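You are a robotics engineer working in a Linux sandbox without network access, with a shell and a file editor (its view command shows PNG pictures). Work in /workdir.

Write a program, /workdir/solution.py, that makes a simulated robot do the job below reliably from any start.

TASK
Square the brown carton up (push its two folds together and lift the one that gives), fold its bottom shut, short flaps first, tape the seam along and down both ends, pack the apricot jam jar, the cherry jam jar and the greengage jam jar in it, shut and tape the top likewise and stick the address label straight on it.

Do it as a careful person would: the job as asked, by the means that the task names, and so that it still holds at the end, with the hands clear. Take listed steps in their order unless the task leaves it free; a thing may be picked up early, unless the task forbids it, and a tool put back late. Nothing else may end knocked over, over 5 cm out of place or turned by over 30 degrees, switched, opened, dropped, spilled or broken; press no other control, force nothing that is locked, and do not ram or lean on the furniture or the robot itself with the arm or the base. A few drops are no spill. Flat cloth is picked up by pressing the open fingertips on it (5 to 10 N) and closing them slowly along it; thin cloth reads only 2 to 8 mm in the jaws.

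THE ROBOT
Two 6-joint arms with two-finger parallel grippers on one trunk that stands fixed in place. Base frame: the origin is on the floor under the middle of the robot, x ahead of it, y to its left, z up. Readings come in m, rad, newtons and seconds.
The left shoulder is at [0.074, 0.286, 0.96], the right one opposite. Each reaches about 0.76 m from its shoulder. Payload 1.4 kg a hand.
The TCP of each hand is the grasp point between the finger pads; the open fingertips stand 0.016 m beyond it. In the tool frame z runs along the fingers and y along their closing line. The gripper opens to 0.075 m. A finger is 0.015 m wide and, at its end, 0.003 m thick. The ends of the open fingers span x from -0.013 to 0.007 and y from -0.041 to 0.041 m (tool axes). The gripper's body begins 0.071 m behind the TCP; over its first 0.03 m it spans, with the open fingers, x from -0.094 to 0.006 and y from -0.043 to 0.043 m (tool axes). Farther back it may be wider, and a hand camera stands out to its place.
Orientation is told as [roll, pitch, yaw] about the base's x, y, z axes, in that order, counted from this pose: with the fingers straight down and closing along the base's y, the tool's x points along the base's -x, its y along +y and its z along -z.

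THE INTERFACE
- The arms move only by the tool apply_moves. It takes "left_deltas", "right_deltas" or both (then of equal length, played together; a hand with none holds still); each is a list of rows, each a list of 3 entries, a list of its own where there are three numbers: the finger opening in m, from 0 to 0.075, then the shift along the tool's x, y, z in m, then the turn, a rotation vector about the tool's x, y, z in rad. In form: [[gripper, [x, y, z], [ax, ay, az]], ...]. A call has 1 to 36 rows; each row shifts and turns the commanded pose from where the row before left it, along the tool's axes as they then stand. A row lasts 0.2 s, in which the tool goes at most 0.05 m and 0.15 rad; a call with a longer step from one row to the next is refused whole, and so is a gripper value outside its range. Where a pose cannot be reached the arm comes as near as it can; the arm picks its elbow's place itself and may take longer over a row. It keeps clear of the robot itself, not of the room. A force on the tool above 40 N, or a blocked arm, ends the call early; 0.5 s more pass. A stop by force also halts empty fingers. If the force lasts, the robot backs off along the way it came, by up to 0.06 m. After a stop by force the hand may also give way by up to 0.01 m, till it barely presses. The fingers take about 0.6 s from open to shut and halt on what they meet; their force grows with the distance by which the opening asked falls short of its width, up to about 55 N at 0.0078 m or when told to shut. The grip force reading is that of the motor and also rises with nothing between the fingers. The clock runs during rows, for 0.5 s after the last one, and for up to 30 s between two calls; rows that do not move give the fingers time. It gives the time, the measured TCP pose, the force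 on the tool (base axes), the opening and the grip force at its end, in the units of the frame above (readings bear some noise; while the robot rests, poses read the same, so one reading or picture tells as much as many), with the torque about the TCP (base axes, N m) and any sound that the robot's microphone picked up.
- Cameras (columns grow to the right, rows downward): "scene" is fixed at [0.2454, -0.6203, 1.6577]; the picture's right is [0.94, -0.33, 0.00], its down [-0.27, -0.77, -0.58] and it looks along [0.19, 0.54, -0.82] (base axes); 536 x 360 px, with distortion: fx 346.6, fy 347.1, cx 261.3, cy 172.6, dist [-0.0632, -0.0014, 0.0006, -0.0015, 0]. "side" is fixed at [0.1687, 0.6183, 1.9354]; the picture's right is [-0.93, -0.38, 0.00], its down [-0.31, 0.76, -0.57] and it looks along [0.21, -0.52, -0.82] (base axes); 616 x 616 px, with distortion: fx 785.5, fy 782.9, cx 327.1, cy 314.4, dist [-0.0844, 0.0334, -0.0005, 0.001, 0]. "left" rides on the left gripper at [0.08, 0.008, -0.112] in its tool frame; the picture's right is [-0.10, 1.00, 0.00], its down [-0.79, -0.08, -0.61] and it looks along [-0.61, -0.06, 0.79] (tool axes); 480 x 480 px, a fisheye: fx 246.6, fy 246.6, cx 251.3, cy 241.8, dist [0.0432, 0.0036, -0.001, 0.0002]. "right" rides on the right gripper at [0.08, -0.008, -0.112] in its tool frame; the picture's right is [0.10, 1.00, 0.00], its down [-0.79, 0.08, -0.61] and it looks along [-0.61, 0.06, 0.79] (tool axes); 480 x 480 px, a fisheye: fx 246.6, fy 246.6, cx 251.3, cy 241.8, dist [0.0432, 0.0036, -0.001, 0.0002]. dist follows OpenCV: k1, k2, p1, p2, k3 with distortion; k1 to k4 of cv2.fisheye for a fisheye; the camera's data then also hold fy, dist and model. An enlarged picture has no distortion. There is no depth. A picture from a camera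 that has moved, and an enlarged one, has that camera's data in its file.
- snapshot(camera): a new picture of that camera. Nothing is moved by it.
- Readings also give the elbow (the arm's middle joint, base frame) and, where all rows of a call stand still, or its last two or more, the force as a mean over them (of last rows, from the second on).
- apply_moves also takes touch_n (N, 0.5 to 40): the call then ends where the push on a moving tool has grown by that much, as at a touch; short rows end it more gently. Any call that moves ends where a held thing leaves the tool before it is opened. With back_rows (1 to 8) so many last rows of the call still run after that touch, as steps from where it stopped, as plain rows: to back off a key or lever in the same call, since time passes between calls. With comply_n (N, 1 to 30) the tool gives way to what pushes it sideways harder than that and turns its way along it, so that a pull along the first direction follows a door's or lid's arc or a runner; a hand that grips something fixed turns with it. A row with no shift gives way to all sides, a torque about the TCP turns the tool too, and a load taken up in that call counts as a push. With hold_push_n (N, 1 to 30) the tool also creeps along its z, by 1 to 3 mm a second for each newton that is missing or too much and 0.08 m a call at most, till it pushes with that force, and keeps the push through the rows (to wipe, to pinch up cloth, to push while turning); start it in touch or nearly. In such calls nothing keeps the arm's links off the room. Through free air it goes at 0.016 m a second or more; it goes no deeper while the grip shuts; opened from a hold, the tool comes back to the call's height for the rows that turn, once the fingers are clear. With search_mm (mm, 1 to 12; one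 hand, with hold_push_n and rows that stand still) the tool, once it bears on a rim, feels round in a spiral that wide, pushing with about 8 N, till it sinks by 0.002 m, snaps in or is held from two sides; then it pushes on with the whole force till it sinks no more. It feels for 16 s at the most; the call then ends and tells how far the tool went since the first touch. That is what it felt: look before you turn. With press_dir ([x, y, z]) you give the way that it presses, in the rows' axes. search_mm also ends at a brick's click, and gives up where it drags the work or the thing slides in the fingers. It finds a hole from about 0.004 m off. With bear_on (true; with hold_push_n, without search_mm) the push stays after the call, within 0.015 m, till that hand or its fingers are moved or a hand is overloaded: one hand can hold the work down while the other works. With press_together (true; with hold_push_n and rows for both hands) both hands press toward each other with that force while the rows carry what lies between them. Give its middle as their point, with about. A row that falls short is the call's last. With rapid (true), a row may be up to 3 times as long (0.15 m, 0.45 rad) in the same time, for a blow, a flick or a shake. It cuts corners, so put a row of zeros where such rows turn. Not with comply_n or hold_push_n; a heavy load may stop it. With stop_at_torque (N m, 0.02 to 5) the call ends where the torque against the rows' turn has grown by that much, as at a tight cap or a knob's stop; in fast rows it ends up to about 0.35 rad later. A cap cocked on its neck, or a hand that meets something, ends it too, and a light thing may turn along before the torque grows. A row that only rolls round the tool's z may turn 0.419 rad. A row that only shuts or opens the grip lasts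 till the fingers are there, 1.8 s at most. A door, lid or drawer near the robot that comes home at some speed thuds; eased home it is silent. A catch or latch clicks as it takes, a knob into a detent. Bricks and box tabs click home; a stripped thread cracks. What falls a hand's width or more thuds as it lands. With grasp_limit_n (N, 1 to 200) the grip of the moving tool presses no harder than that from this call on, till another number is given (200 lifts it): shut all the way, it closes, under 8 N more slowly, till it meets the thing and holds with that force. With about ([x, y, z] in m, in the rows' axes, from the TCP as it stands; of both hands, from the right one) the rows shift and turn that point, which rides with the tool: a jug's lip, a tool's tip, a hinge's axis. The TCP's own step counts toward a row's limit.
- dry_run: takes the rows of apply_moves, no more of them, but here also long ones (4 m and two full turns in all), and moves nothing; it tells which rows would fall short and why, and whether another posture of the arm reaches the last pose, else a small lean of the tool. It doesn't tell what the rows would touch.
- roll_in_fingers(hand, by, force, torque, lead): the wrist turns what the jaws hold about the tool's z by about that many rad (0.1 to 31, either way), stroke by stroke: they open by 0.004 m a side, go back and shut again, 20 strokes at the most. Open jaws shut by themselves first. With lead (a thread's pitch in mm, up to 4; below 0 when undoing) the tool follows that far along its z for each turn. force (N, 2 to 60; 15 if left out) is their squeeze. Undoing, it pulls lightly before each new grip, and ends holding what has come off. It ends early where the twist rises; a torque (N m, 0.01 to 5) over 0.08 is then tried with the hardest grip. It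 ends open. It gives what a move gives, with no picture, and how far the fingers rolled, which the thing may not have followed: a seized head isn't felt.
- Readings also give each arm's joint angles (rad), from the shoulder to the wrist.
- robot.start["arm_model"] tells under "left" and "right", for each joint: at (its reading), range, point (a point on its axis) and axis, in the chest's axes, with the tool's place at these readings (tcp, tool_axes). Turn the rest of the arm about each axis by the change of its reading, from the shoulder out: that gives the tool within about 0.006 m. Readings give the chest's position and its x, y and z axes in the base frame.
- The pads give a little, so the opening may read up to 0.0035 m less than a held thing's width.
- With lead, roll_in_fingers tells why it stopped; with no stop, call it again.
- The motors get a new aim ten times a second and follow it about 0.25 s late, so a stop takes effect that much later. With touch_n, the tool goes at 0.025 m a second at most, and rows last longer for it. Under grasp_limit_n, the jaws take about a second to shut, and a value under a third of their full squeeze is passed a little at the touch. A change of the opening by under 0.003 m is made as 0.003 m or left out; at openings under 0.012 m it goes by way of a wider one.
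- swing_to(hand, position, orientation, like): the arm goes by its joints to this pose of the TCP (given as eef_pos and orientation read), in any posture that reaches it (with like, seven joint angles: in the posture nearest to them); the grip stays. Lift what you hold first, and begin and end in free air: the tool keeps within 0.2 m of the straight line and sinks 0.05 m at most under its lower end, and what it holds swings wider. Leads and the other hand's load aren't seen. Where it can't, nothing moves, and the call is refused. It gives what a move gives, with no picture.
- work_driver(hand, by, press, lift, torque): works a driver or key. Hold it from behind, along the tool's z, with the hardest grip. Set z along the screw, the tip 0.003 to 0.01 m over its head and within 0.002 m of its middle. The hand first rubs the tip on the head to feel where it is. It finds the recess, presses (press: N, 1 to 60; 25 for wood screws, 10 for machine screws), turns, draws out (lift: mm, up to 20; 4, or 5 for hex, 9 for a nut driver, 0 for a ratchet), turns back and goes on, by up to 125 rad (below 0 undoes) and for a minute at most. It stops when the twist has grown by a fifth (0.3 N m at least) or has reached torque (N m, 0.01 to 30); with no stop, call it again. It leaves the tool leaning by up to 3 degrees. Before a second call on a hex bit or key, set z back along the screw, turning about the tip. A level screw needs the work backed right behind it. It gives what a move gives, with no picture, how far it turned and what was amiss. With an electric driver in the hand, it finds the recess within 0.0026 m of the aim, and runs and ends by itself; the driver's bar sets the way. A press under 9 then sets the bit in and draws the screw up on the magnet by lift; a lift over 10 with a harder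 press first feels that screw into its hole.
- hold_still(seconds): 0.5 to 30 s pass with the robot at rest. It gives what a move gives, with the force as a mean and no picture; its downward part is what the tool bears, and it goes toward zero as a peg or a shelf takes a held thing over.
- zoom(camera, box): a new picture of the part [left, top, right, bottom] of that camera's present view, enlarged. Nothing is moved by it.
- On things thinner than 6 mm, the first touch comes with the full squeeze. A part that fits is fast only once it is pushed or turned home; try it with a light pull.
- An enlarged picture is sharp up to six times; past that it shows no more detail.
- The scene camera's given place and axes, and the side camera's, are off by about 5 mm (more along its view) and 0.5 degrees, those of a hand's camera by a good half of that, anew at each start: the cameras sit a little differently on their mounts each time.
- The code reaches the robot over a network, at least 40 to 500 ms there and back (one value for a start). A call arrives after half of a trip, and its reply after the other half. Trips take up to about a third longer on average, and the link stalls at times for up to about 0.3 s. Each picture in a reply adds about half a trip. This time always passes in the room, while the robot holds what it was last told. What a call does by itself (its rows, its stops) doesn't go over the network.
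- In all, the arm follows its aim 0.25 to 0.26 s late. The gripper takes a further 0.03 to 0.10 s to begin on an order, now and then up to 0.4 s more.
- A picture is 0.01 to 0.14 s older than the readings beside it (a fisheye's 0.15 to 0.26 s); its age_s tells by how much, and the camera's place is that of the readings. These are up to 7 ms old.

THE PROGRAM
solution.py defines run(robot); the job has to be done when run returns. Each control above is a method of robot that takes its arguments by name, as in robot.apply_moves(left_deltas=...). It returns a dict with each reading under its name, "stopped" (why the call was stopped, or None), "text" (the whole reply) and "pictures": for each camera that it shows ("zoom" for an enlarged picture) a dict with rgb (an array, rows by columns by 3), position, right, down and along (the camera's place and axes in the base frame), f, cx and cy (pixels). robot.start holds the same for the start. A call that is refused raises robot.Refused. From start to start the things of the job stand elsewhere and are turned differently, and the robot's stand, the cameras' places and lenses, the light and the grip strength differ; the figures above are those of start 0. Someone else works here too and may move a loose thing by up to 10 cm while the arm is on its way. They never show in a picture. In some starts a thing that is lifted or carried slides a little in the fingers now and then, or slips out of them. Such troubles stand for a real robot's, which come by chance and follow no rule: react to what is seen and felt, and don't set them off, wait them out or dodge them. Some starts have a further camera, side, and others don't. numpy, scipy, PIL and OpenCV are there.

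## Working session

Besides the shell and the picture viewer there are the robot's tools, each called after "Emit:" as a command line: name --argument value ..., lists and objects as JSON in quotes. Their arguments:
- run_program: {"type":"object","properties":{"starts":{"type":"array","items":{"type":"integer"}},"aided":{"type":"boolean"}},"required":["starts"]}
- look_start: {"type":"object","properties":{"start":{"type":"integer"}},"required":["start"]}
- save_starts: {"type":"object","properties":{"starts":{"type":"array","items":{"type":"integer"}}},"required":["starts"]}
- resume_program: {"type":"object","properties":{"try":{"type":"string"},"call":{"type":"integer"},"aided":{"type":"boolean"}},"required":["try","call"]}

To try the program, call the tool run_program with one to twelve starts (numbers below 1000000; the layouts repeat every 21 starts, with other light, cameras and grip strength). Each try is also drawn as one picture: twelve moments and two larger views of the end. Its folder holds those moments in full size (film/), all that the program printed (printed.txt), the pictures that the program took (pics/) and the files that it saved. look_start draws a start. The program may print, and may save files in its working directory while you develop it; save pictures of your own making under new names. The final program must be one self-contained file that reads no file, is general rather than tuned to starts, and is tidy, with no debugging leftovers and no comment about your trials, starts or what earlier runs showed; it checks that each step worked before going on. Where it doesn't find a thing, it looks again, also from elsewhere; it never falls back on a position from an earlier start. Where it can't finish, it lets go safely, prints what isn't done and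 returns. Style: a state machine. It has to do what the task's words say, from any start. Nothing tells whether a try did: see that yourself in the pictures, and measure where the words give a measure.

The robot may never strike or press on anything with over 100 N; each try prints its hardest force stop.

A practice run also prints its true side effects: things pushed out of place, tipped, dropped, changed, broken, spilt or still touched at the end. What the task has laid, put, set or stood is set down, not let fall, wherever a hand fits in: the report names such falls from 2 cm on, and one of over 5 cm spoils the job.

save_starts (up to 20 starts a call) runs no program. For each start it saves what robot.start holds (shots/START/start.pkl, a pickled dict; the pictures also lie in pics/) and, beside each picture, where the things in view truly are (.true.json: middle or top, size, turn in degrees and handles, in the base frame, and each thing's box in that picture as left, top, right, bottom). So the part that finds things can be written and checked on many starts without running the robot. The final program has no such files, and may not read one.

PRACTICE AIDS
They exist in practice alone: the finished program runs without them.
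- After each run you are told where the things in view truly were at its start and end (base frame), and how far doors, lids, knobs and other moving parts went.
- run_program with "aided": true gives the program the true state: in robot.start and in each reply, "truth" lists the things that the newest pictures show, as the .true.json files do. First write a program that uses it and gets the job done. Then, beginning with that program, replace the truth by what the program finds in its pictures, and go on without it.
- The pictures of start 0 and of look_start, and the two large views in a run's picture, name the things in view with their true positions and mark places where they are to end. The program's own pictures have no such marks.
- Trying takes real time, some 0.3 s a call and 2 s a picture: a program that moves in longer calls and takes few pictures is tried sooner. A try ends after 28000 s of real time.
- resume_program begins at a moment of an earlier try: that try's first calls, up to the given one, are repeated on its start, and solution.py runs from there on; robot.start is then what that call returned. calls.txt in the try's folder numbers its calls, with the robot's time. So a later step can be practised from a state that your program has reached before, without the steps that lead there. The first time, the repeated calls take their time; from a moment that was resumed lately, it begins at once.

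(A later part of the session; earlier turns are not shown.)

```bash
cd /workdir; cat dev/job3.py dev/shapes.py
```

```text
    def on_its_end(self, box):
        """Finds the carton, and tells whether it stands on its end rather than like that box."""
        pictures, tipped = self.peer(self.spot, *HANDS), Box(self.spot.at(.02, 0), self.spot.yaw, 2 * LONG)
        on_end = TIPPED.locate(pictures, tipped, .07)[0] > BOX.locate(pictures, box, .07)[0]
        self.box = self.search(*((TIPPED, tipped) if on_end else (BOX, box)), 'right', pictures)
        return on_end

    def tip_over(self):
        """Takes the carton's near corners between both hands' pads and stands it on its far end."""
        if self.attempt('tip the carton on its end', 3) == 0:
            self.box = self.search(BOX, self.box.but(angles=SHUT), 'right', self.peer(self.box, *HANDS))
        box, goal = self.box, self.spot

        def clasp(at, s, z, lean, force, gap=0.):
            aims = {}
            for hand, side in ('left', 1), ('right', -1):
                R = frame(rotv(-at.e * side * .92) @ -Z, x=-at.e)
                aim = Aim(at.centre + at.way(s, side * (WIDE + gap), z), R, .075, -at.w * side * force, pad(.075, -np.sign(R[2, 1])))
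                aims[hand] = leaning(hand, aim, -at.w, lean)
            return aims

        self.move(**{hand: aim.but(by_joints=True) for hand, aim in clasp(box, -.08, .22, .5, 0, .035).items()}, speed=.25)
        self.in_step(clasp(box, -.075, .14, .5, 0, .018))
        self.settle(*HANDS)
        self.in_step(clasp(box, -.075, .14, .5, 1, -.002), clasp(box, -.075, .14, .5, 7, -.002), speed=.05)
        self.show('squeezed')  #D
        for at, s, z, lean in (box, -.05, .19, .4), (goal, -.02, .225, .25), (goal, 0, .245, .1), (goal, .035, .215, .05), (goal, .075, .175, 0):
            self.in_step(clasp(at, s, z, lean, 7, -.002), speed=.07)
            self.show(f'z {z}'); self.angles()  #D
        self.in_step(clasp(goal, .075, .175, 0, 0), clasp(goal, .075, .18, 0, 0, .02), clasp(goal, .04, .26, .3, 0, .04),
                     clasp(goal, 0, .3, .5, 0, .05), speed=.08)
        return 'turn_over' if self.on_its_end(box) else 'tip_over'

    def turn_over(self):
        """Takes the carton, which stands on its end, by a long flap and sets it down on its bottom."""
        self.attempt('set the carton on its bottom', 4)
        box, goal = self.box, self.spot

        def pinch(at, s, z, lean, grip=0):
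            return Aim(at.centre + at.way(s, -WIDE, z), frame(rotv(-at.w * lean) @ -Z, x=-at.e), grip, point=TIP)

        def hold(s, z):
            return leaning('left', pinch(goal, s, z, 0), -goal.w, .1)

        def flap(grip):
            return first_in_reach([pinch(box, -.055, .125, lean, grip) for lean in (1.45, 1.38, 1.3, 1.22)], lambda aim: [('left', aim)], .06)

        self.park('right')
        self.move(left=[pinch(box, -.135, .25, .9, .045).but(by_joints=True), pinch(box, -.11, .14, 1.3, .045)], speed=.22)
        self.settle('left')
        self.move(left=flap(.045), speed=.08)
        self.move(left=flap(0), rest=3)
        self.show('shut', 'left'); self.angles()  #D
        if holds(self.left, CARD_WIDTHS):
            self.move(left=[pinch(box, -.055, .17, 1.3), pinch(goal, -.04, .205, .8), hold(-.03, .205), hold(-.025, .17)], speed=.1)
            self.show('edge', 'left'); self.angles()  #D
            self.move(left=hold(-.025, .17), rest=2, options=dict(grasp_limit_n=4))
            for s, z in (0, .157), (.02, .136):
                self.move(left=hold(s, z).but(force=-Z * 2), speed=.06)
                self.show(f'z {z}', 'left'); self.angles()  #D
            down = self.left.aim.but(force=NONE, grip=.025)
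            self.move(left=down, rest=1, options=dict(grasp_limit_n=200))
            self.move(left=[leaning('left', down.but(goal.way(-.03 * k, 0, .07 * k)), -goal.w) for k in (1, 1.8)], speed=.12)
        else:
            self.move(left=flap(.045), rest=1)
            self.move(left=[pinch(box, -.11, .14, 1.3, .045), pinch(box, -.135, .25, .9, .045)], speed=.12)
        if self.on_its_end(Box(goal.centre, goal.yaw, SEAM_ON_BOTTOM)):
            return 'turn_over'
        self.end = 'top'
        self.park('left')
        return 'pack'

    def pack(self):
        """Sets the next jar into the carton; the hand's wide side goes toward the carton's middle."""
        task = f'pack the {JAR_NAMES[self.packed]} jam jar'
        self.attempt(task, 4)
        s, turn, tilt = ((.067, 0, .5), (.003, 0, .02), (-.064, math.pi, .3))[self.packed]

        def holding(place, yaw):
            return Aim(place, rz(yaw) @ rx(math.pi) @ ry(tilt), .075, point=TIP)

        def grip_at(jar):
            grips = [holding(jar.centre - Z * .018, yaw) for yaw in (*np.arange(1.6, 3.2, .1), *np.arange(1.5, .6, -.1))]
            return first_in_reach(grips, lambda aim: [('right', aim), ('right', aim.but(Z * .05))], .15)

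        def inside(box, s, z, grip=0):
            aim = leaning('right', holding(box.centre + box.way(s, 0, z), box.yaw + turn).but(grip=grip), box.e)
            return aim.but(box.w * (aim.R[:, 2] @ box.w) * np.clip(.174 - z, 0, .1) * .7)

        jar = self.jars[self.packed] = self.close_in(
            JAR, self.jars[self.packed], ('right',),
            lambda jar: dict(right=raised(grip_at(jar), .17).but(by_joints=True)),
            lambda jar: dict(right=grip_at(jar).but(Z * .05)))
        if not self.take(grip_at(jar), JAR_WIDTHS, JAR_LOAD):
            return 'pack'
        box = self.box = self.close_in(BOX, self.box, ('right',), lambda box: dict(right=inside(box, s * .5, .245).but(by_joints=True)), plays=(21,) * 4)
        if not self.carries(JAR_WIDTHS):
            return 'pack'
        self.move(right=[inside(box, s * .5, .19), inside(box, s * .7, .14), inside(box, s, .1), inside(box, s, .075)], speed=.08)
        self.show('in', 'right'); self.angles()  #D
        self.move(right=inside(box, s, .052), speed=.04)
        self.right.load = None
        self.move(right=inside(box, s, .05), speed=.04)
        self.show('down', 'right'); self.jar_log()  #D
        self.move(right=inside(box, s, .052, .064), rest=2)
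        self.move(right=[inside(box, s * share, z, .064) for share, z in ((1, .085), (.7, .14), (.5, .21))], speed=.1)
        self.jar_log()  #D
        if JAR.locate(self.look('right'), Jar(box.centre + box.way(s, 0, JAR_TOP - TABLE - .004), jar.hue), .04)[0] > .2:
            self.done(task)
        self.packed += 1
        if self.packed < len(self.jars):
            return 'pack'
        self.refind(box, plays=(21,) * 4)
        return 'crease'

    def fetch_label(self):
        """Pinches the label where it stands out over the feeder and lifts it off."""
        self.attempt('pick up the label', 4)
        self.park('right')
        goal = Pose(self.box.at(0, .028, .006), self.box.yaw)

        def poses(option):
            return [('left', aim) for aim in (pinching(self.label, *option), pinching(self.label, *option, back=.04), pinching(goal, option[0], .55))]

        slant, tilt = first_in_reach([(slant, tilt) for tilt in (.55, .7, .85, 1.) for slant in (-.3, -.5, -.7, .3)], poses, .12)
        print('slant', slant, tilt)  #D
        label = self.label = self.close_in(
            LABEL, self.label, ('left',),
            lambda label: dict(left=pinching(label, slant, tilt + .1, .075, .01).but(Z * .1, by_joints=True)),
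            lambda label: dict(left=[pinching(label, slant, tilt, .04, .04).but(Z * z) for z in (.03, 0)]))
        self.move(left=pinching(label, slant, tilt, .04, .035), speed=.1)
        self.move(left=pinching(label, slant, tilt, .04), speed=.06)
        self.move(left=pinching(label, slant, tilt), rest=4)
        self.show('shut', 'left')  #D
        self.move(left=[pinching(label, slant, tilt, back=.015).but(Z * .02), pinching(label, slant, tilt).but(vec(-.01, 0, .14))], speed=.1)
        self.slant = slant
        return 'fetch_label' if LABEL.locate(self.look('left'), label, CLOSE)[0] > LABEL.sure else 'stick'

    def stick(self):
        """Lays the label on the carton from its free end; the right hand pins it and then dabs it down."""
        self.refind(self.box.but(angles=SHUT))
        box = self.box

        def laying(s, h, tilt, grip=0, back=0.):
            return pinching(Pose(box.at(s, .028, h), box.yaw), self.slant, tilt, grip, back)

        def dab(s, h, down=0, t=0.):
            return leaning('right', Aim(box.at(s, .028 + t, h), frame(-Z, x=-box.w), 0, -Z * down, TIP), box.e, .55)

        self.move(left=laying(.04, .105, .15).but(by_joints=True), right=dab(.06, .15, t=-.16).but(by_joints=True), speed=.18)
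        self.settle('left')
        self.label_log()  #D
        self.move(left=[laying(.03, .05, .2), laying(.015, .025, .4), laying(0, .01, .55)], right=dab(.04, .15, t=-.08), speed=.1)
        self.settle('left')
        self.show('laid', 'left'); self.label_log()  #D
        self.move(right=[dab(.035, .06), dab(.035, .02)], speed=.12)
        self.settle('right')
        self.move(right=[dab(.035, 0, 2), dab(.035, 0, 8)], speed=.05)
        self.show('pinned')  #D
        self.move(left=laying(0, .014, .55, .014), rest=2)
        self.move(left=[laying(-.03, .014, .55, .014), laying(-.04, .02, .55, .014, .05)], speed=.06)
        self.move(left=laying(-.04, .1, .55, .014, .05).but(box.w * .05), speed=.15)
        self.park('left')
        for s in .05, .018, .002, -.014, -.03, -.046:
            self.move(right=[self.right.aim.but(Z * .018, force=NONE), dab(s, .018), dab(s, 0, 2), dab(s, 0, 8)], speed=.08)
        self.move(right=[dab(s, .03), dab(0, .1, t=-.08)], speed=.15)
        self.refind(box)
        score, label = LABEL.locate(self.look('right'), Pose(self.box.at(0, .028, .002), self.box.yaw), CLOSE)
        self.label_log()  #D
        if score > .45 and abs(label.yaw - self.box.yaw) < rad(8):
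            self.done('stick the label on straight')
        self.park(*HANDS)
        return None

    def let_go(self):
        """Puts down what the hands hold and takes them out of the way."""
        if self.right.load is not None:
            self.move(right=raised(self.right.aim.but(force=NONE), .04), speed=.1)
            self.put_back()
        for hand, arm in self.arms.items():
            free = arm.aim.but(force=NONE, grip=min(arm.width + .015, .075))
            back = leaning(hand, free.but(free.R[:, 2] * -.04), -Y)
            self.move(speed=.1, **{hand: [free, back, leaning(hand, back.but(Z * np.clip(1. - back.p[2], 0, .1)), -Y)]})
        self.park(*HANDS)


def run(robot):
    job, state = Job(robot), 'survey'
    try:
        while state:
            state = getattr(job, state)()
    except (Trouble, robot.Refused) as trouble:
        print('Stopped:', trouble)
        job.let_go()
    if job.undone:
        print('Not done, or not seen to be done:', '; '.join(job.undone))


TABLE = .74
LONG, WIDE, FLAP = .107, .077, .076
SEAM_ON_FLAPS, SEAM_ON_BOTTOM = .174, .1
SIDES = NEAR, FAR, LEFT, RIGHT = (-1, 0), (1, 0), (0, 1), (0, -1)
UPRIGHT, SHUT = (0, 0, 0, 0), (90, 90, 90, 90)
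WORK_YAW = rad(-30)
Pose, Jar = namedtuple('Pose', 'centre yaw'), namedtuple('Jar', 'centre hue')


class Flat:
    """The flat carton: s runs from its left fold to its right one, d from its middle toward the robot."""
    def __init__(self, centre, yaw):
        self.centre, self.yaw = vec(centre[0], centre[1], TABLE), yaw
        self.Q = rz(yaw)
        self.e, self.n = -self.Q[:, 1], -self.Q[:, 0]

    def at(self, s, d, z=0.):
        return self.centre + self.e * (s - .18) + self.n * d + Z * z


class Box:
    """The standing carton: s runs along the seam away from the robot, t to the left of it, h up from the seam."""
    def __init__(self, centre, yaw, seam, skew=0., angles=UPRIGHT):
        self.centre, self.yaw, self.seam, self.skew = vec(centre[0], centre[1], TABLE), yaw, seam, skew
        self.angles = tuple(angles)
        self.Q = rz(yaw)
        self.e, self.w = self.Q[:, 0], self.Q[:, 1]
        self.across = self.e * skew + self.w * math.sqrt(1 - skew * skew)
        self.pose = vec(centre[0], centre[1], yaw, skew)

    def but(self, **changes):
        return Box(**{**dict(centre=self.centre, yaw=self.yaw, seam=self.seam, skew=self.skew, angles=self.angles), **changes})

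    def at(self, s, t, h=0.):
        return self.centre + self.e * s + self.w * t + Z * (self.seam + h)

    def way(self, s, t, h):
        return self.Q @ vec(s, t, h)

    def flap(self, side, angle):
        """The flap on that side, folded in by that many degrees: its hinge, the way up it, and its outward normal."""
        (s, t), a = side, rad(angle)
        outward = np.cross(self.across, Z) * s + self.w * t
        hinge = self.at(s * LONG, 0, -.006 if s else -.002) + self.across * t * WIDE
        return hinge, Z * math.cos(a) - outward * math.sin(a), outward * math.cos(a) + Z * math.sin(a)


def pad(opening, side):
    """The end of one finger's pad, in the tool's axes."""
    return vec(-.003, side * opening / 2, .016)


def first_in_reach(options, aims_of, least=.08):
    """The first option whose aims keep the joints off their ends, else the one that comes nearest to that."""
    best = None
    for option in options:
        room = min(margin(hand, aim.tcp, aim.R) for hand, aim in aims_of(option))
        if room >= least:
            return option
        if best is None or room > best[0]:
            best = room, option
    return best[1]


def leaning(hand, aim, axis, least=0.):
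    """The aim with the tool turned about that axis, by the least angle that brings it well into reach."""
    aims = [aim.but(R=rotv(axis * angle) @ aim.R) for angle in np.arange(least, least + 1, .025)]
    return first_in_reach(aims, lambda option: [(hand, option)])


def facing(hand, place, target, lean):
    """The open hand at that place, its camera behind it, leaning toward the target."""
    way = unit((target - place) * [1, 1, 0])
    return leaning(hand, Aim(place, frame(-Z, x=-way), .075), np.cross(way, Z), lean).but(by_joints=True)
```

```bash
cd /workdir; cat dev/motion.py dev/dbg.py dev/mk.sh
```

```text
HANDS = ('left', 'right')
DEAD_BAND = vec(.007, .021, .017, .018, .017, .014)
SAG = vec(0, 0, .003, 0, 0, 0)
STIFFNESS = vec(80, 80, 80, 10, 10, 10)
MOST_LEAD = .098
TIP = vec(-.003, 0, .016)
NONE = np.zeros(3)


class Aim:
    """Where a point of the tool is to be, how the tool is turned, and the force it is to exert there."""
    def __init__(self, p, R, grip=None, force=NONE, point=NONE, by_joints=False):
        self.p, self.R, self.grip = np.array(p, float), R, grip
        self.force, self.point, self.by_joints = np.array(force, float), np.array(point, float), by_joints

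    @property
    def tcp(self):
        return self.p - self.R @ self.point

    def at(self, point):
        return self.tcp + self.R @ point

    def but(self, shift=NONE, **changes):
        fields = dict(p=self.p, R=self.R, grip=self.grip, force=self.force, point=self.point)
        if 'point' in changes:
            fields['p'] = self.at(changes['point'])
        fields.update(changes)
        fields['p'] = fields['p'] + shift
        return Aim(**fields)

    def toward(self, other, t, hand):
        force = self.force + (other.force - self.force) * t
        grip = self.grip if other.grip is None else other.grip
        if other.by_joints:
            q0, q1 = ik(hand, self.tcp, self.R)[0], ik(hand, other.tcp, other.R)[0]
            p, R, _ = fk(hand, q0 + (q1 - q0) * t)
            return Aim(p + R @ other.point, R, grip, force, other.point)
        p0 = self.at(other.point)
        return Aim(p0 + (other.p - p0) * t, self.R @ rotv(logr(self.R.T @ other.R) * t), grip, force, other.point)


class Arm:
    """Turns aims into commands that make up for the joints' friction and softness."""
    def __init__(self, hand, reading):
        self.hand = hand
        self.read(reading)
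        self.aim = Aim(self.p, self.R, min(self.width, .075))
        self.sent = self.raw
        self.q_aim = self.q
        self.lag, self.trim = np.zeros(6), np.zeros(6)
        self.load, self.astray = None, False

    def read(self, reading):
        self.raw = vec(*reading[self.hand + '_eef_pos']), from_rpy(reading[self.hand + '_orientation'])
        self.force, self.width = vec(*reading[self.hand + '_contact_force']), reading[self.hand + '_grip_width']
        self.q = ik(self.hand, *self.raw)[0] + ZEROS[self.hand]
        self.p, self.R, _ = fk(self.hand, self.q)

    def set_zeros(self, zeros):
        ZEROS[self.hand] = zeros
        self.p, self.R, _ = fk(self.hand, self.q)
        self.aim = Aim(*fk(self.hand, self.q_aim)[:2], self.aim.grip)

    def at(self, point):
        return self.p + self.R @ point

    def miss(self):
        return self.at(self.aim.point) - self.aim.p

    def command(self, aim):
        q = ik(self.hand, aim.tcp, aim.R)[0]
        self.lag = np.clip(self.lag + (q - self.q_aim) / .003, -1, 1)
        self.aim, self.q_aim = aim, q
        torque = np.zeros(6)
        if aim.force.any():
            torque += twists(self.hand, q, aim.p)[:3].T @ aim.force
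        if self.load is not None:
            weight, centre = self.load
            torque += twists(self.hand, q, aim.at(centre))[:3].T @ (Z * weight)
        lead = DEAD_BAND * self.lag - SAG + self.trim + torque / STIFFNESS
        lead *= min(1, MOST_LEAD / (norm(fk(self.hand, q + lead)[0] - aim.tcp) + 1e-6))
        return fk(self.hand, np.clip(q + lead, SEND_LO, SEND_HI) - ZEROS[self.hand])[:2]

    def row_to(self, pose, grip):
        (p0, R0), self.sent = self.sent, pose
        return [float(np.clip(grip, 0, .075)), (R0.T @ (pose[0] - p0)).tolist(), logr(R0.T @ pose[1]).tolist()]

    def rebase(self):
        """After a stop the command is the measured pose."""
        self.sent = self.raw
        self.aim, self.q_aim = Aim(self.p, self.R, self.aim.grip), self.q


SEND_LO, SEND_HI = LO + vec(.01, .01, .3, .008, .01, .01), HI - .008


class Body:
    """Both arms."""
    def __init__(self, robot):
        self.robot = robot
        self.arms = {hand: Arm(hand, robot.start) for hand in HANDS}
        self.left, self.right = self.arms['left'], self.arms['right']
        self.heard = ''

    def call(self, name, **args):
        reply = getattr(self.robot, name)(**args)
        self.heard += ''.join(line for line in reply['text'].split('\n') if line.startswith('heard'))
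        if 'left_eef_pos' in reply:
            for arm in self.arms.values():
                arm.read(reply)
        return reply

    def move(self, speed=.18, rest=0, options=None, **ways):
        """Plays lists of aims, both hands in step; tells why the robot stopped, if it did.
        A stop for something that left the fingers is passed over: the steps check their grips themselves."""
        ways = {hand: [way] if isinstance(way, Aim) else list(way) for hand, way in ways.items() if way is not None}
        self.heard = ''
        for _ in range(3):
            standing = {hand: [arm.aim] for hand, arm in self.arms.items()}
            stopped, reached = self.play(ways, speed, rest, options or {})
            if 'left the tool' not in (stopped or ''):
                break
            ways = {**standing, **{hand: way[min(reached, len(way) - 1):] for hand, way in ways.items()}}
        return stopped

    def knots(self, ways, speed):
        """Each hand's aims from the present one on, and how far along the path each lies."""
        knots, marks = {hand: [self.arms[hand].aim] for hand in ways}, [0.]
        for k in range(max(len(way) for way in ways.values())):
            length = 1e-4
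            for hand, way in ways.items():
                a, goal = knots[hand][-1], way[min(k, len(way) - 1)]
                b = goal.but(grip=a.grip if goal.grip is None else goal.grip, by_joints=goal.by_joints)
                knots[hand].append(b)
                middle = a.toward(b, .5, hand)
                length = max(length, norm(middle.tcp - a.tcp) + norm(b.tcp - middle.tcp), norm(logr(a.R.T @ b.R)) / 3.3,
                             norm(b.force - a.force) / 300, .02 * speed if b.grip != a.grip else 0)
            marks.append(marks[-1] + length)
        return knots, marks

    def play(self, ways, speed, rest, options):
        """Turns the aims into rows and sends them; gives the reason of a stop and the number of the aim at hand."""
        knots, marks = self.knots(ways, speed)
        count = max(1, math.ceil(marks[-1] / (.2 * speed) + .7))
        pace = np.minimum(1, .55 * np.minimum(np.arange(1, count + 1), np.arange(count, 0, -1) * .8))
        poses, grips, numbers = {hand: [self.arms[hand].sent] for hand in ways}, {hand: [] for hand in ways}, []
        for s in list(np.cumsum(pace) / pace.sum() * marks[-1]) + [marks[-1]] * rest:
            k = min(int(np.searchsorted(marks, s - 1e-9)), len(marks) - 1) - 1
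            t = min(1., (s - marks[k]) / (marks[k + 1] - marks[k]))
            aims = {hand: knots[hand][k].toward(knots[hand][k + 1], t, hand) for hand in ways}
            ends = {hand: (poses[hand][-1], self.arms[hand].command(aims[hand])) for hand in ways}
            parts = max(1, *(math.ceil(max(norm(p1 - p0) / .0495, norm(logr(R0.T @ R1)) / .149)) for (p0, R0), (p1, R1) in ends.values()))
            numbers += [k] * parts
            for hand, ((p0, R0), (p1, R1)) in ends.items():
                poses[hand] += [(p0 + (p1 - p0) * i / parts, R0 @ rotv(logr(R0.T @ R1) * i / parts)) for i in range(1, parts + 1)]
                grips[hand] += [aims[hand].grip] * parts
        size = math.ceil(len(numbers) / math.ceil(len(numbers) / 36))
        for first in range(0, len(numbers), size):
            rows = {hand + '_deltas': [self.arms[hand].row_to(pose, grip) for pose, grip in
                                       zip(poses[hand][first + 1:first + size + 1], grips[hand][first:])] for hand in ways}
            reply = self.call('apply_moves', **rows, **options)
            if reply['stopped']:
                for arm in self.arms.values():
                    arm.rebase()
                row = re.search(r'row (\d+)', reply['stopped'])
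                return reply['stopped'], numbers[first + (int(row[1]) - 1 if row else 0)]
            for hand, told in re.findall(r'(left|right) hand out of reach(.*)', reply['text']):
                arm, short = self.arms[hand], re.search(rf'row {len(rows[hand + "_deltas"])}: [^;]*; short by ([\d.]+) m', told)
                if short and float(short[1]) > .015:
                    arm.rebase()
                    arm.astray = True
                    return 'out of reach', numbers[first]
                arm.astray = arm.astray or bool(short)
        return None, len(marks)

    def swing(self, hand, aim):
        """Goes by the joints through free air; this also puts the command on a known pose."""
        arm = self.arms[hand]
        arm.trim = np.zeros(6)
        p, R = arm.command(aim.but(grip=arm.aim.grip))
        self.call('swing_to', hand=hand, position=p.tolist(), orientation=to_rpy(R).tolist())
        arm.sent, arm.astray = (p, R), False

    def settle(self, *hands, tries=2, within=.002):
        """Trims the commands until the hands, in free air, read as aimed."""
        for _ in range(tries):
            off = [self.arms[hand] for hand in hands
                   if norm(self.arms[hand].at(self.arms[hand].aim.point) - self.arms[hand].aim.p) > within
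                   or norm(logr(self.arms[hand].R.T @ self.arms[hand].aim.R)) > 6 * within]
            if not off:
                return
            for arm in off:
                error = arm.q_aim - arm.q
                big = np.abs(error) > .003
                turned = big & (error * arm.lag < 0)
                arm.trim += np.where(big & (turned | (np.abs(arm.lag) > .9)), .8 * error, 0)
                arm.lag = np.where(big, np.sign(error), arm.lag)
            self.move(rest=1, **{arm.hand: arm.aim for arm in off})

import pickle, json, base64, sys, time
from PIL import Image
np.set_printoptions(precision=4, suppress=True, linewidth=170)
STATE = None; MOCK = False; BODY = None; FROM = None; UNTIL = None; QUIET = True; SUBST = True
import builtins
def print(*a, **k):
    with open('log.txt', 'a') as f: builtins.print(*a, **k, file=f)
    if a and str(a[0]).startswith(('TROUBLE', 'wall', 'WATCH', 'Not done', 'END')): builtins.print(*a, **k)
def describe(thing):
    if thing is None: return 'none'
    if isinstance(thing, list): return ' '.join(describe(t) for t in thing)
    out = '(%.3f %.3f)' % tuple(thing.centre[:2])
    if hasattr(thing, 'yaw'): out += ' yaw %.1f' % deg(thing.yaw)
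    if hasattr(thing, 'hue'): out += ' hue %.0f' % thing.hue
    if hasattr(thing, 'angles'): out += ' skew %.2f %s' % (thing.skew, np.round(thing.angles).astype(int).tolist())
    return out
def logged(kind):
    def locate(pictures, guess, reach, **options):
        if MOCK: return BODY.mock_locate(kind, pictures, guess, reach)
        t = time.time(); score, thing = kind.locate(pictures, guess, reach, **options)
        print(f'  see [{BODY.n}] {kind.name[4:]} {"".join(p["camera"][0] for p in pictures)} {reach} score {score:.2f}', describe(thing), '|', BODY.error(kind.name, thing, guess, options)[0], '%.1fs' % (time.time() - t))
        return score, thing
    return kind._replace(locate=locate)
FLAT, BOX, TIPPED, GUN, JARS, JAR, LABEL = map(logged, (FLAT, BOX, TIPPED, GUN, JARS, JAR, LABEL))
class Dev(Job):
    n = 0; T = {}; TT = {}; fresh = {}; was = None; state = 'survey'; gone = ()
    def call(self, name, **args):
        r = Job.call(self, name, **args); self.n += 1; self.last = r
        if r.get('clock') is not None: self.clock = r['clock']
        if r.get('truth'): self.T = {t['name'].replace('brown carton ', ''): t for t in r['truth']}; self.TT = {**self.TT, **self.T}
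        if name == 'snapshot': self.fresh = {**(self.fresh if self.was == name else {}), **self.T}
        self.was = name
        odd = [l for l in r['text'].split('\n') if not l.startswith(('stop', 'clock', 'left_', 'right_', 'chest', 'left joints', 'right joints', 'picture', 'zoom', 'heard' if QUIET else 'zoom'))]
        if name != 'snapshot' and (odd or r['stopped']): print(f'!! [{self.n}]', r['stopped'], [o[:200] for o in odd])
        if name != 'snapshot' and 'thud' in r['text']: print(f'!! [{self.n}] thud')
        return r
    def move(self, *a, **k):
        why = Job.move(self, *a, **k)
        if MOCK: self.heard = 'heard: snap, rip'
        return why
    def mark(self, tag=''):
        d = {k: v for k, v in self.__dict__.items() if k not in ('robot', 'last')}; d['zeros'] = ZEROS
        pickle.dump(d, open(f'state_{self.n}.pkl', 'wb')); print(f'== {tag} call {self.n} t={self.clock}')
    def show(self, tag, *hs):
        for h in hs or HANDS:
            a = self.arms[h]
            print(f'{tag} {h[0]} p', np.round(a.at(a.aim.point), 3), 'err', np.round((a.at(a.aim.point) - a.aim.p) * 1e3), 'deg', np.round(np.degrees(logr(a.R @ a.aim.R.T)), 1), 'F', a.force, 'w', a.width, 'm %.2f' % margin(h, a.aim.tcp, a.aim.R))
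    def angles(self, tag=''):
        c = self.T.get('brown carton', {}); i = self.T.get('inside', {})
        if self.T: print('  ', tag, ' '.join(f"{''.join(w[0] for w in k.split())}={t['now']:.0f}" for k, t in sorted(self.T.items()) if 'now' in t), i.get('top'), i.get('yaw'), 'tilt', c.get('tilt'))
    def jar_log(self):
        for k, t in self.T.items():
            if k.startswith(JAR_NAMES[self.packed]): print('  ', k, np.round(self.box.Q.T @ (t['centre'] - self.box.centre) * 1e3), 'tilt', t['tilt'])
    def label_log(self):
        t = self.T.get('address label')
        if t: print('   label', np.round(self.box.Q.T @ (t['centre'] - self.box.at(0, 0)) * 1e3), 'yaw', round((t['yaw'] - deg(self.box.yaw)) % 180 - 90, 1), 'tilt', t['tilt'])
    def depth(self):
        t = self.T.get('back bottom flap'); u = self.T.get('back wall'); v = self.T.get('back top flap')
        if MOCK or not t or not (u or v): return
        c = vec(*t['centre']); d = unit(c - vec(*(u or v)['centre'])); e = vec(*t['axis']); e = e * np.sign(e @ self.right.R[:, 0])
        p = self.right.at(self.right.aim.point) - c
        print('   in flap: s %.3f depth %.3f off %.3f' % (.255 + p @ e, .0375 - p @ d, p @ np.cross(d, e)))
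    def world(self):
        T = self.T0; out = []; st = self.state
        for k in ('label feeder', 'jam board', 'apricot jam jar', 'cherry jam jar', 'greengage jam jar'):
            if k in T and not any(k.startswith(n) for n in JAR_NAMES[:self.packed + (st == 'pack')]): out.append((k, vec(*T[k]['centre']), rz(rad(T[k]['yaw'])), vec(*T[k]['size']) / 2))
        out.append(('~table', vec(.9, 0, .7), np.eye(3), vec(.62, 1, .04)))
        if st not in ('survey', 'pry', 'square', 'stand', 'turn_over', 'tip_over'):
            b = self.box; H = b.seam
            if st != 'pack': out.append(('~carton', b.centre + Z * H / 2, b.Q, vec(.109, .079, H / 2)))
            if st in ('crease', 'fold_short'):
                for t in (-1, 1): out.append((f'long{t}', b.centre + Z * (H + .037) + b.w * t * .077, b.Q, vec(.104, .002, .037)))
            if st in ('fetch_gun', 'aim_gun'): out.append(('roof', b.centre + Z * (H + .03), b.Q, vec(.104, .035, .03)))
            if st == 'pack':
                for t in (-1, 1): out.append((f'short{t}', b.centre + Z * (H + .07) / 2 + b.e * t * .107, b.Q, vec(.002, .075, (H + .07) / 2)))
                for t in (-1, 1): out.append((f'long{t}', b.centre + Z * (H + .075) / 2 + b.w * t * .077, b.Q, vec(.105, .002, (H + .075) / 2)))
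        return out
    def calibrate(self):
        if MOCK: globals()['calibration'] = lambda p: ({h: np.zeros(6) for h in HANDS}, self.mounts, {h: 999 for h in HANDS}); globals()['locate_tape'] = lambda *a: (1, 0)
        return Job.calibrate(self)
    def picture(self, camera):
        if MOCK:
            c = self.__dict__.setdefault('cache', {})
            if camera not in c: c[camera] = Job.picture(self, camera)
            R = type(self.robot); R.t += .3; self.shots = getattr(self, 'shots', 0) + 1
            return c[camera]
        p = Job.picture(self, camera); q = {k: v for k, v in p.items() if k != 'edges'}
        Image.fromarray(p['rgb']).save(f'q{self.n:03d}_{self.state}_{camera}.jpg', quality=90)
        pickle.dump((q, self.last.get('truth'), {h: (a.p, a.R, a.width) for h, a in self.arms.items()}, self.TT), open(f'q{self.n:03d}_{self.state}_{camera}.pkl', 'wb'))
        return p
    def mock_locate(self, kind, pictures, guess, reach):
        T, name, caller = self.T0, kind.name, sys._getframe(2).f_code.co_name
        if name == 'the tape gun' and self.state == 'survey': return 1, Pose(locate_gun(self.look('scene', 'side'), guess, .12)[1].centre, -math.pi / 2)
        if name == 'the three jars': return 1, [Jar(vec(*T[k + ' jam jar']['centre'][:2], JAR_TOP), 0) for k in JAR_NAMES]
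        if name == 'the label' and caller == 'fetch_label': return 0, guess
        if self.state == 'survey': self.fresh = T; return 1, self.truly(name, guess)
        if name == 'the carton on its end': return 2 * (self.state == 'tip_over'), guess
        return 1, guess
    def truly(self, name, guess):
        T = self.fresh
        if name == 'the flat carton' and 'inside' in T:
            i = T['inside']; yaw = rad(i['yaw'] + 90); return Flat(vec(*i['top']) + rz(yaw) @ vec(.042, .105 - .18, 0), yaw)
        if name == 'the label' and 'address label' in T:
            t = T['address label']; return Pose(vec(*t['centre']), (rad(t['yaw'] + 90) - guess.yaw + math.pi / 2) % math.pi + guess.yaw - math.pi / 2)
        if name == 'the next jar' and self.packed < 3 and JAR_NAMES[self.packed] + ' jam jar' in T:
            return Jar(vec(*T[JAR_NAMES[self.packed] + ' jam jar']['centre'][:2], guess.centre[2]), guess.hue)
        if name == 'the carton on its end' and 'inside' in T and ('brown carton' in T or 'back wall' in T):
            i = vec(*T['inside']['top']); n = i - (T.get('brown carton') or T['back wall'])['centre']
            n = unit(vec(n[0], n[1], 0)); yaw = math.atan2(n[1], n[0]) - np.sign(n @ self.spot.w) * math.atan2(.076, .042)
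            return Box(i - rz(yaw) @ X * .078, yaw, 2 * LONG)
        if name == 'the carton' and ('brown carton' in T or 'back wall' in T or 'inside' in T):
            A = {**self.TT, **T}; f = T.get('brown carton'); th = rad(A.get('left wall', A.get('right wall', {})).get('now', 90)); top = guess.seam < .15
            y0 = rad((f or T.get('back wall') or T['inside'])['yaw']); yaw = (y0 - WORK_YAW + math.pi / 2) % math.pi + WORK_YAW - math.pi / 2
            if 'left wall' in T and 'right wall' in T: c = (vec(*T['left wall']['centre']) + T['right wall']['centre']) / 2
            elif 'back wall' in T and f: c = (vec(*f['centre']) + T['back wall']['centre']) / 2
            elif 'inside' in T: c = vec(*T['inside']['top']) + rz(y0) @ X * .077 * math.cos(th)
            else:
                c = vec(*(f or T['back wall'])['centre']); w = rz(yaw) @ Y; c = c + w * .077 * np.sign((guess.centre - c) @ w)
            names = ['right top flap', 'left top flap', 'front top flap', 'back top flap'] if top else ['left bottom flap', 'right bottom flap', 'back bottom flap', 'front bottom flap']
            return Box(c, yaw, guess.seam, math.cos(th), [T[n]['now'] if n in T else np.nan for n in names])
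    def error(self, name, thing, guess, options):
        true = self.truly(name, guess) if self.fresh else None
        if true is None or thing is None: return '', False, true
        d = (thing.centre - true.centre)[:2] * 1e3; text = 'err %.0f %.0f' % tuple(d); bad = norm(d) > 22
        if hasattr(thing, 'yaw'): a = deg(thing.yaw - true.yaw); text += ' yaw %.1f' % a; bad |= abs(a) > 7
        if name == 'the carton':
            text += ' skew %.2f true ' % (thing.skew - true.skew) + ' '.join('%.0f' % a for a in true.angles)
            bad |= any(play and abs(a - b) > 16 and min(a, b) < 78 for a, b, play in zip(thing.angles, true.angles, options.get('plays', UPRIGHT)))
            true = true.but(angles=[a if np.isnan(b) else b for a, b in zip(thing.angles, true.angles)])
        return text + ' BAD' * bool(bad), bad, true
    def checked(self, kind, thing, guess, options):
        if MOCK or not SUBST: return thing
        text, bad, true = self.error(kind.name, thing, guess, options)
        if bad: print('SUBST', kind.name, self.state, text); return true
        return thing
    def find(self, kind, guess, *hands, **options): return self.checked(kind, Job.find(self, kind, guess, *hands, **options), guess, options)
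    def search(self, kind, guess, hand, pictures, reach=WIDELY, **options):
        thing = Job.search(self, kind, guess, hand, pictures, reach, **options)
        return thing if self.state == 'survey' else self.checked(kind, thing, guess, options)
    def roller_truly(self):
        t = self.T.get('red tape gun')
        if not t or MOCK: return None
        c, h = vec(*t['centre']), vec(*t['handles'][0]); R = self.right.R
        a = unit(c - h); b = unit(R[:, 1] - a * (a @ R[:, 1])); k = math.atan2(17, 93)
        u, v = a * math.cos(k) + b * math.sin(k), b * math.cos(k) - a * math.sin(k)
        return c + u * .1415 + v * .0503
    def true_roller(self):
        p = self.roller_truly()
        return None if p is None else np.round(self.box.Q.T @ (p - self.box.at(0, 0)) * 1e3)
    def roller_error(self):
        p = self.roller_truly()
        return None if p is None else np.round(self.box.Q.T @ (p - self.right.at(ROLLER)) * 1e3)
def run(robot):
    global BODY
    b = BODY = Dev(robot); b.last = robot.start; b.clock = 0
    if STATE:
        import io
        class U(pickle.Unpickler):
            def find_class(s, m, n): return globals()[n] if n in globals() and not m.startswith('numpy') else super().find_class(m, n)
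        b.__dict__.update(U(io.BytesIO(base64.b64decode(STATE))).load()); ZEROS.update(b.zeros)
    else:
        b.T = b.T0 = b.TT = {t['name'].replace('brown carton ', ''): t for t in robot.start.get('truth', [])}
    b.state = FROM or b.state; trail = []
    for _ in range(120):
        if b.state in (None, UNTIL): break
        try:
            trail.append(b.state); b.state = getattr(b, b.state)()
        except (Trouble, robot.Refused) as e:
            print('TROUBLE', b.state, b.n, e); b.look(*b.fixed); b.let_go(); break
        b.mark(b.state)
    counts = {k: v + 1 for k, v in b.attempts.items() if v and not (k.startswith('crease') and v == 1)}
    print('END', trail[-1], 't=%s' % b.clock, 'retries', counts, 'undone', len(b.undone), b.undone[:2])
#!/bin/bash
# usage: [RES=run/state_N.pkl] [FROM=state] [UNTIL=state] [DOG=s] ./mk.sh [extra files after dbg.py]
cd /workdir/dev; (cat kin.py motion.py shapes.py main.py $(ls see*.py 2>/dev/null) job?.py dbg.py "$@"; if [ -n "$RES" ]; then echo "STATE = '$(base64 -w0 /workdir/runs/$RES)'"; fi; [ -n "$FROM" ] && echo "FROM = '$FROM'"; [ -n "$UNTIL" ] && echo "UNTIL = '$UNTIL'"; sed "s/DOGTIME/${DOG:-600}/g" dog.py) > /workdir/solution.py; python3 -m py_compile /workdir/solution.py && echo ok; date
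```

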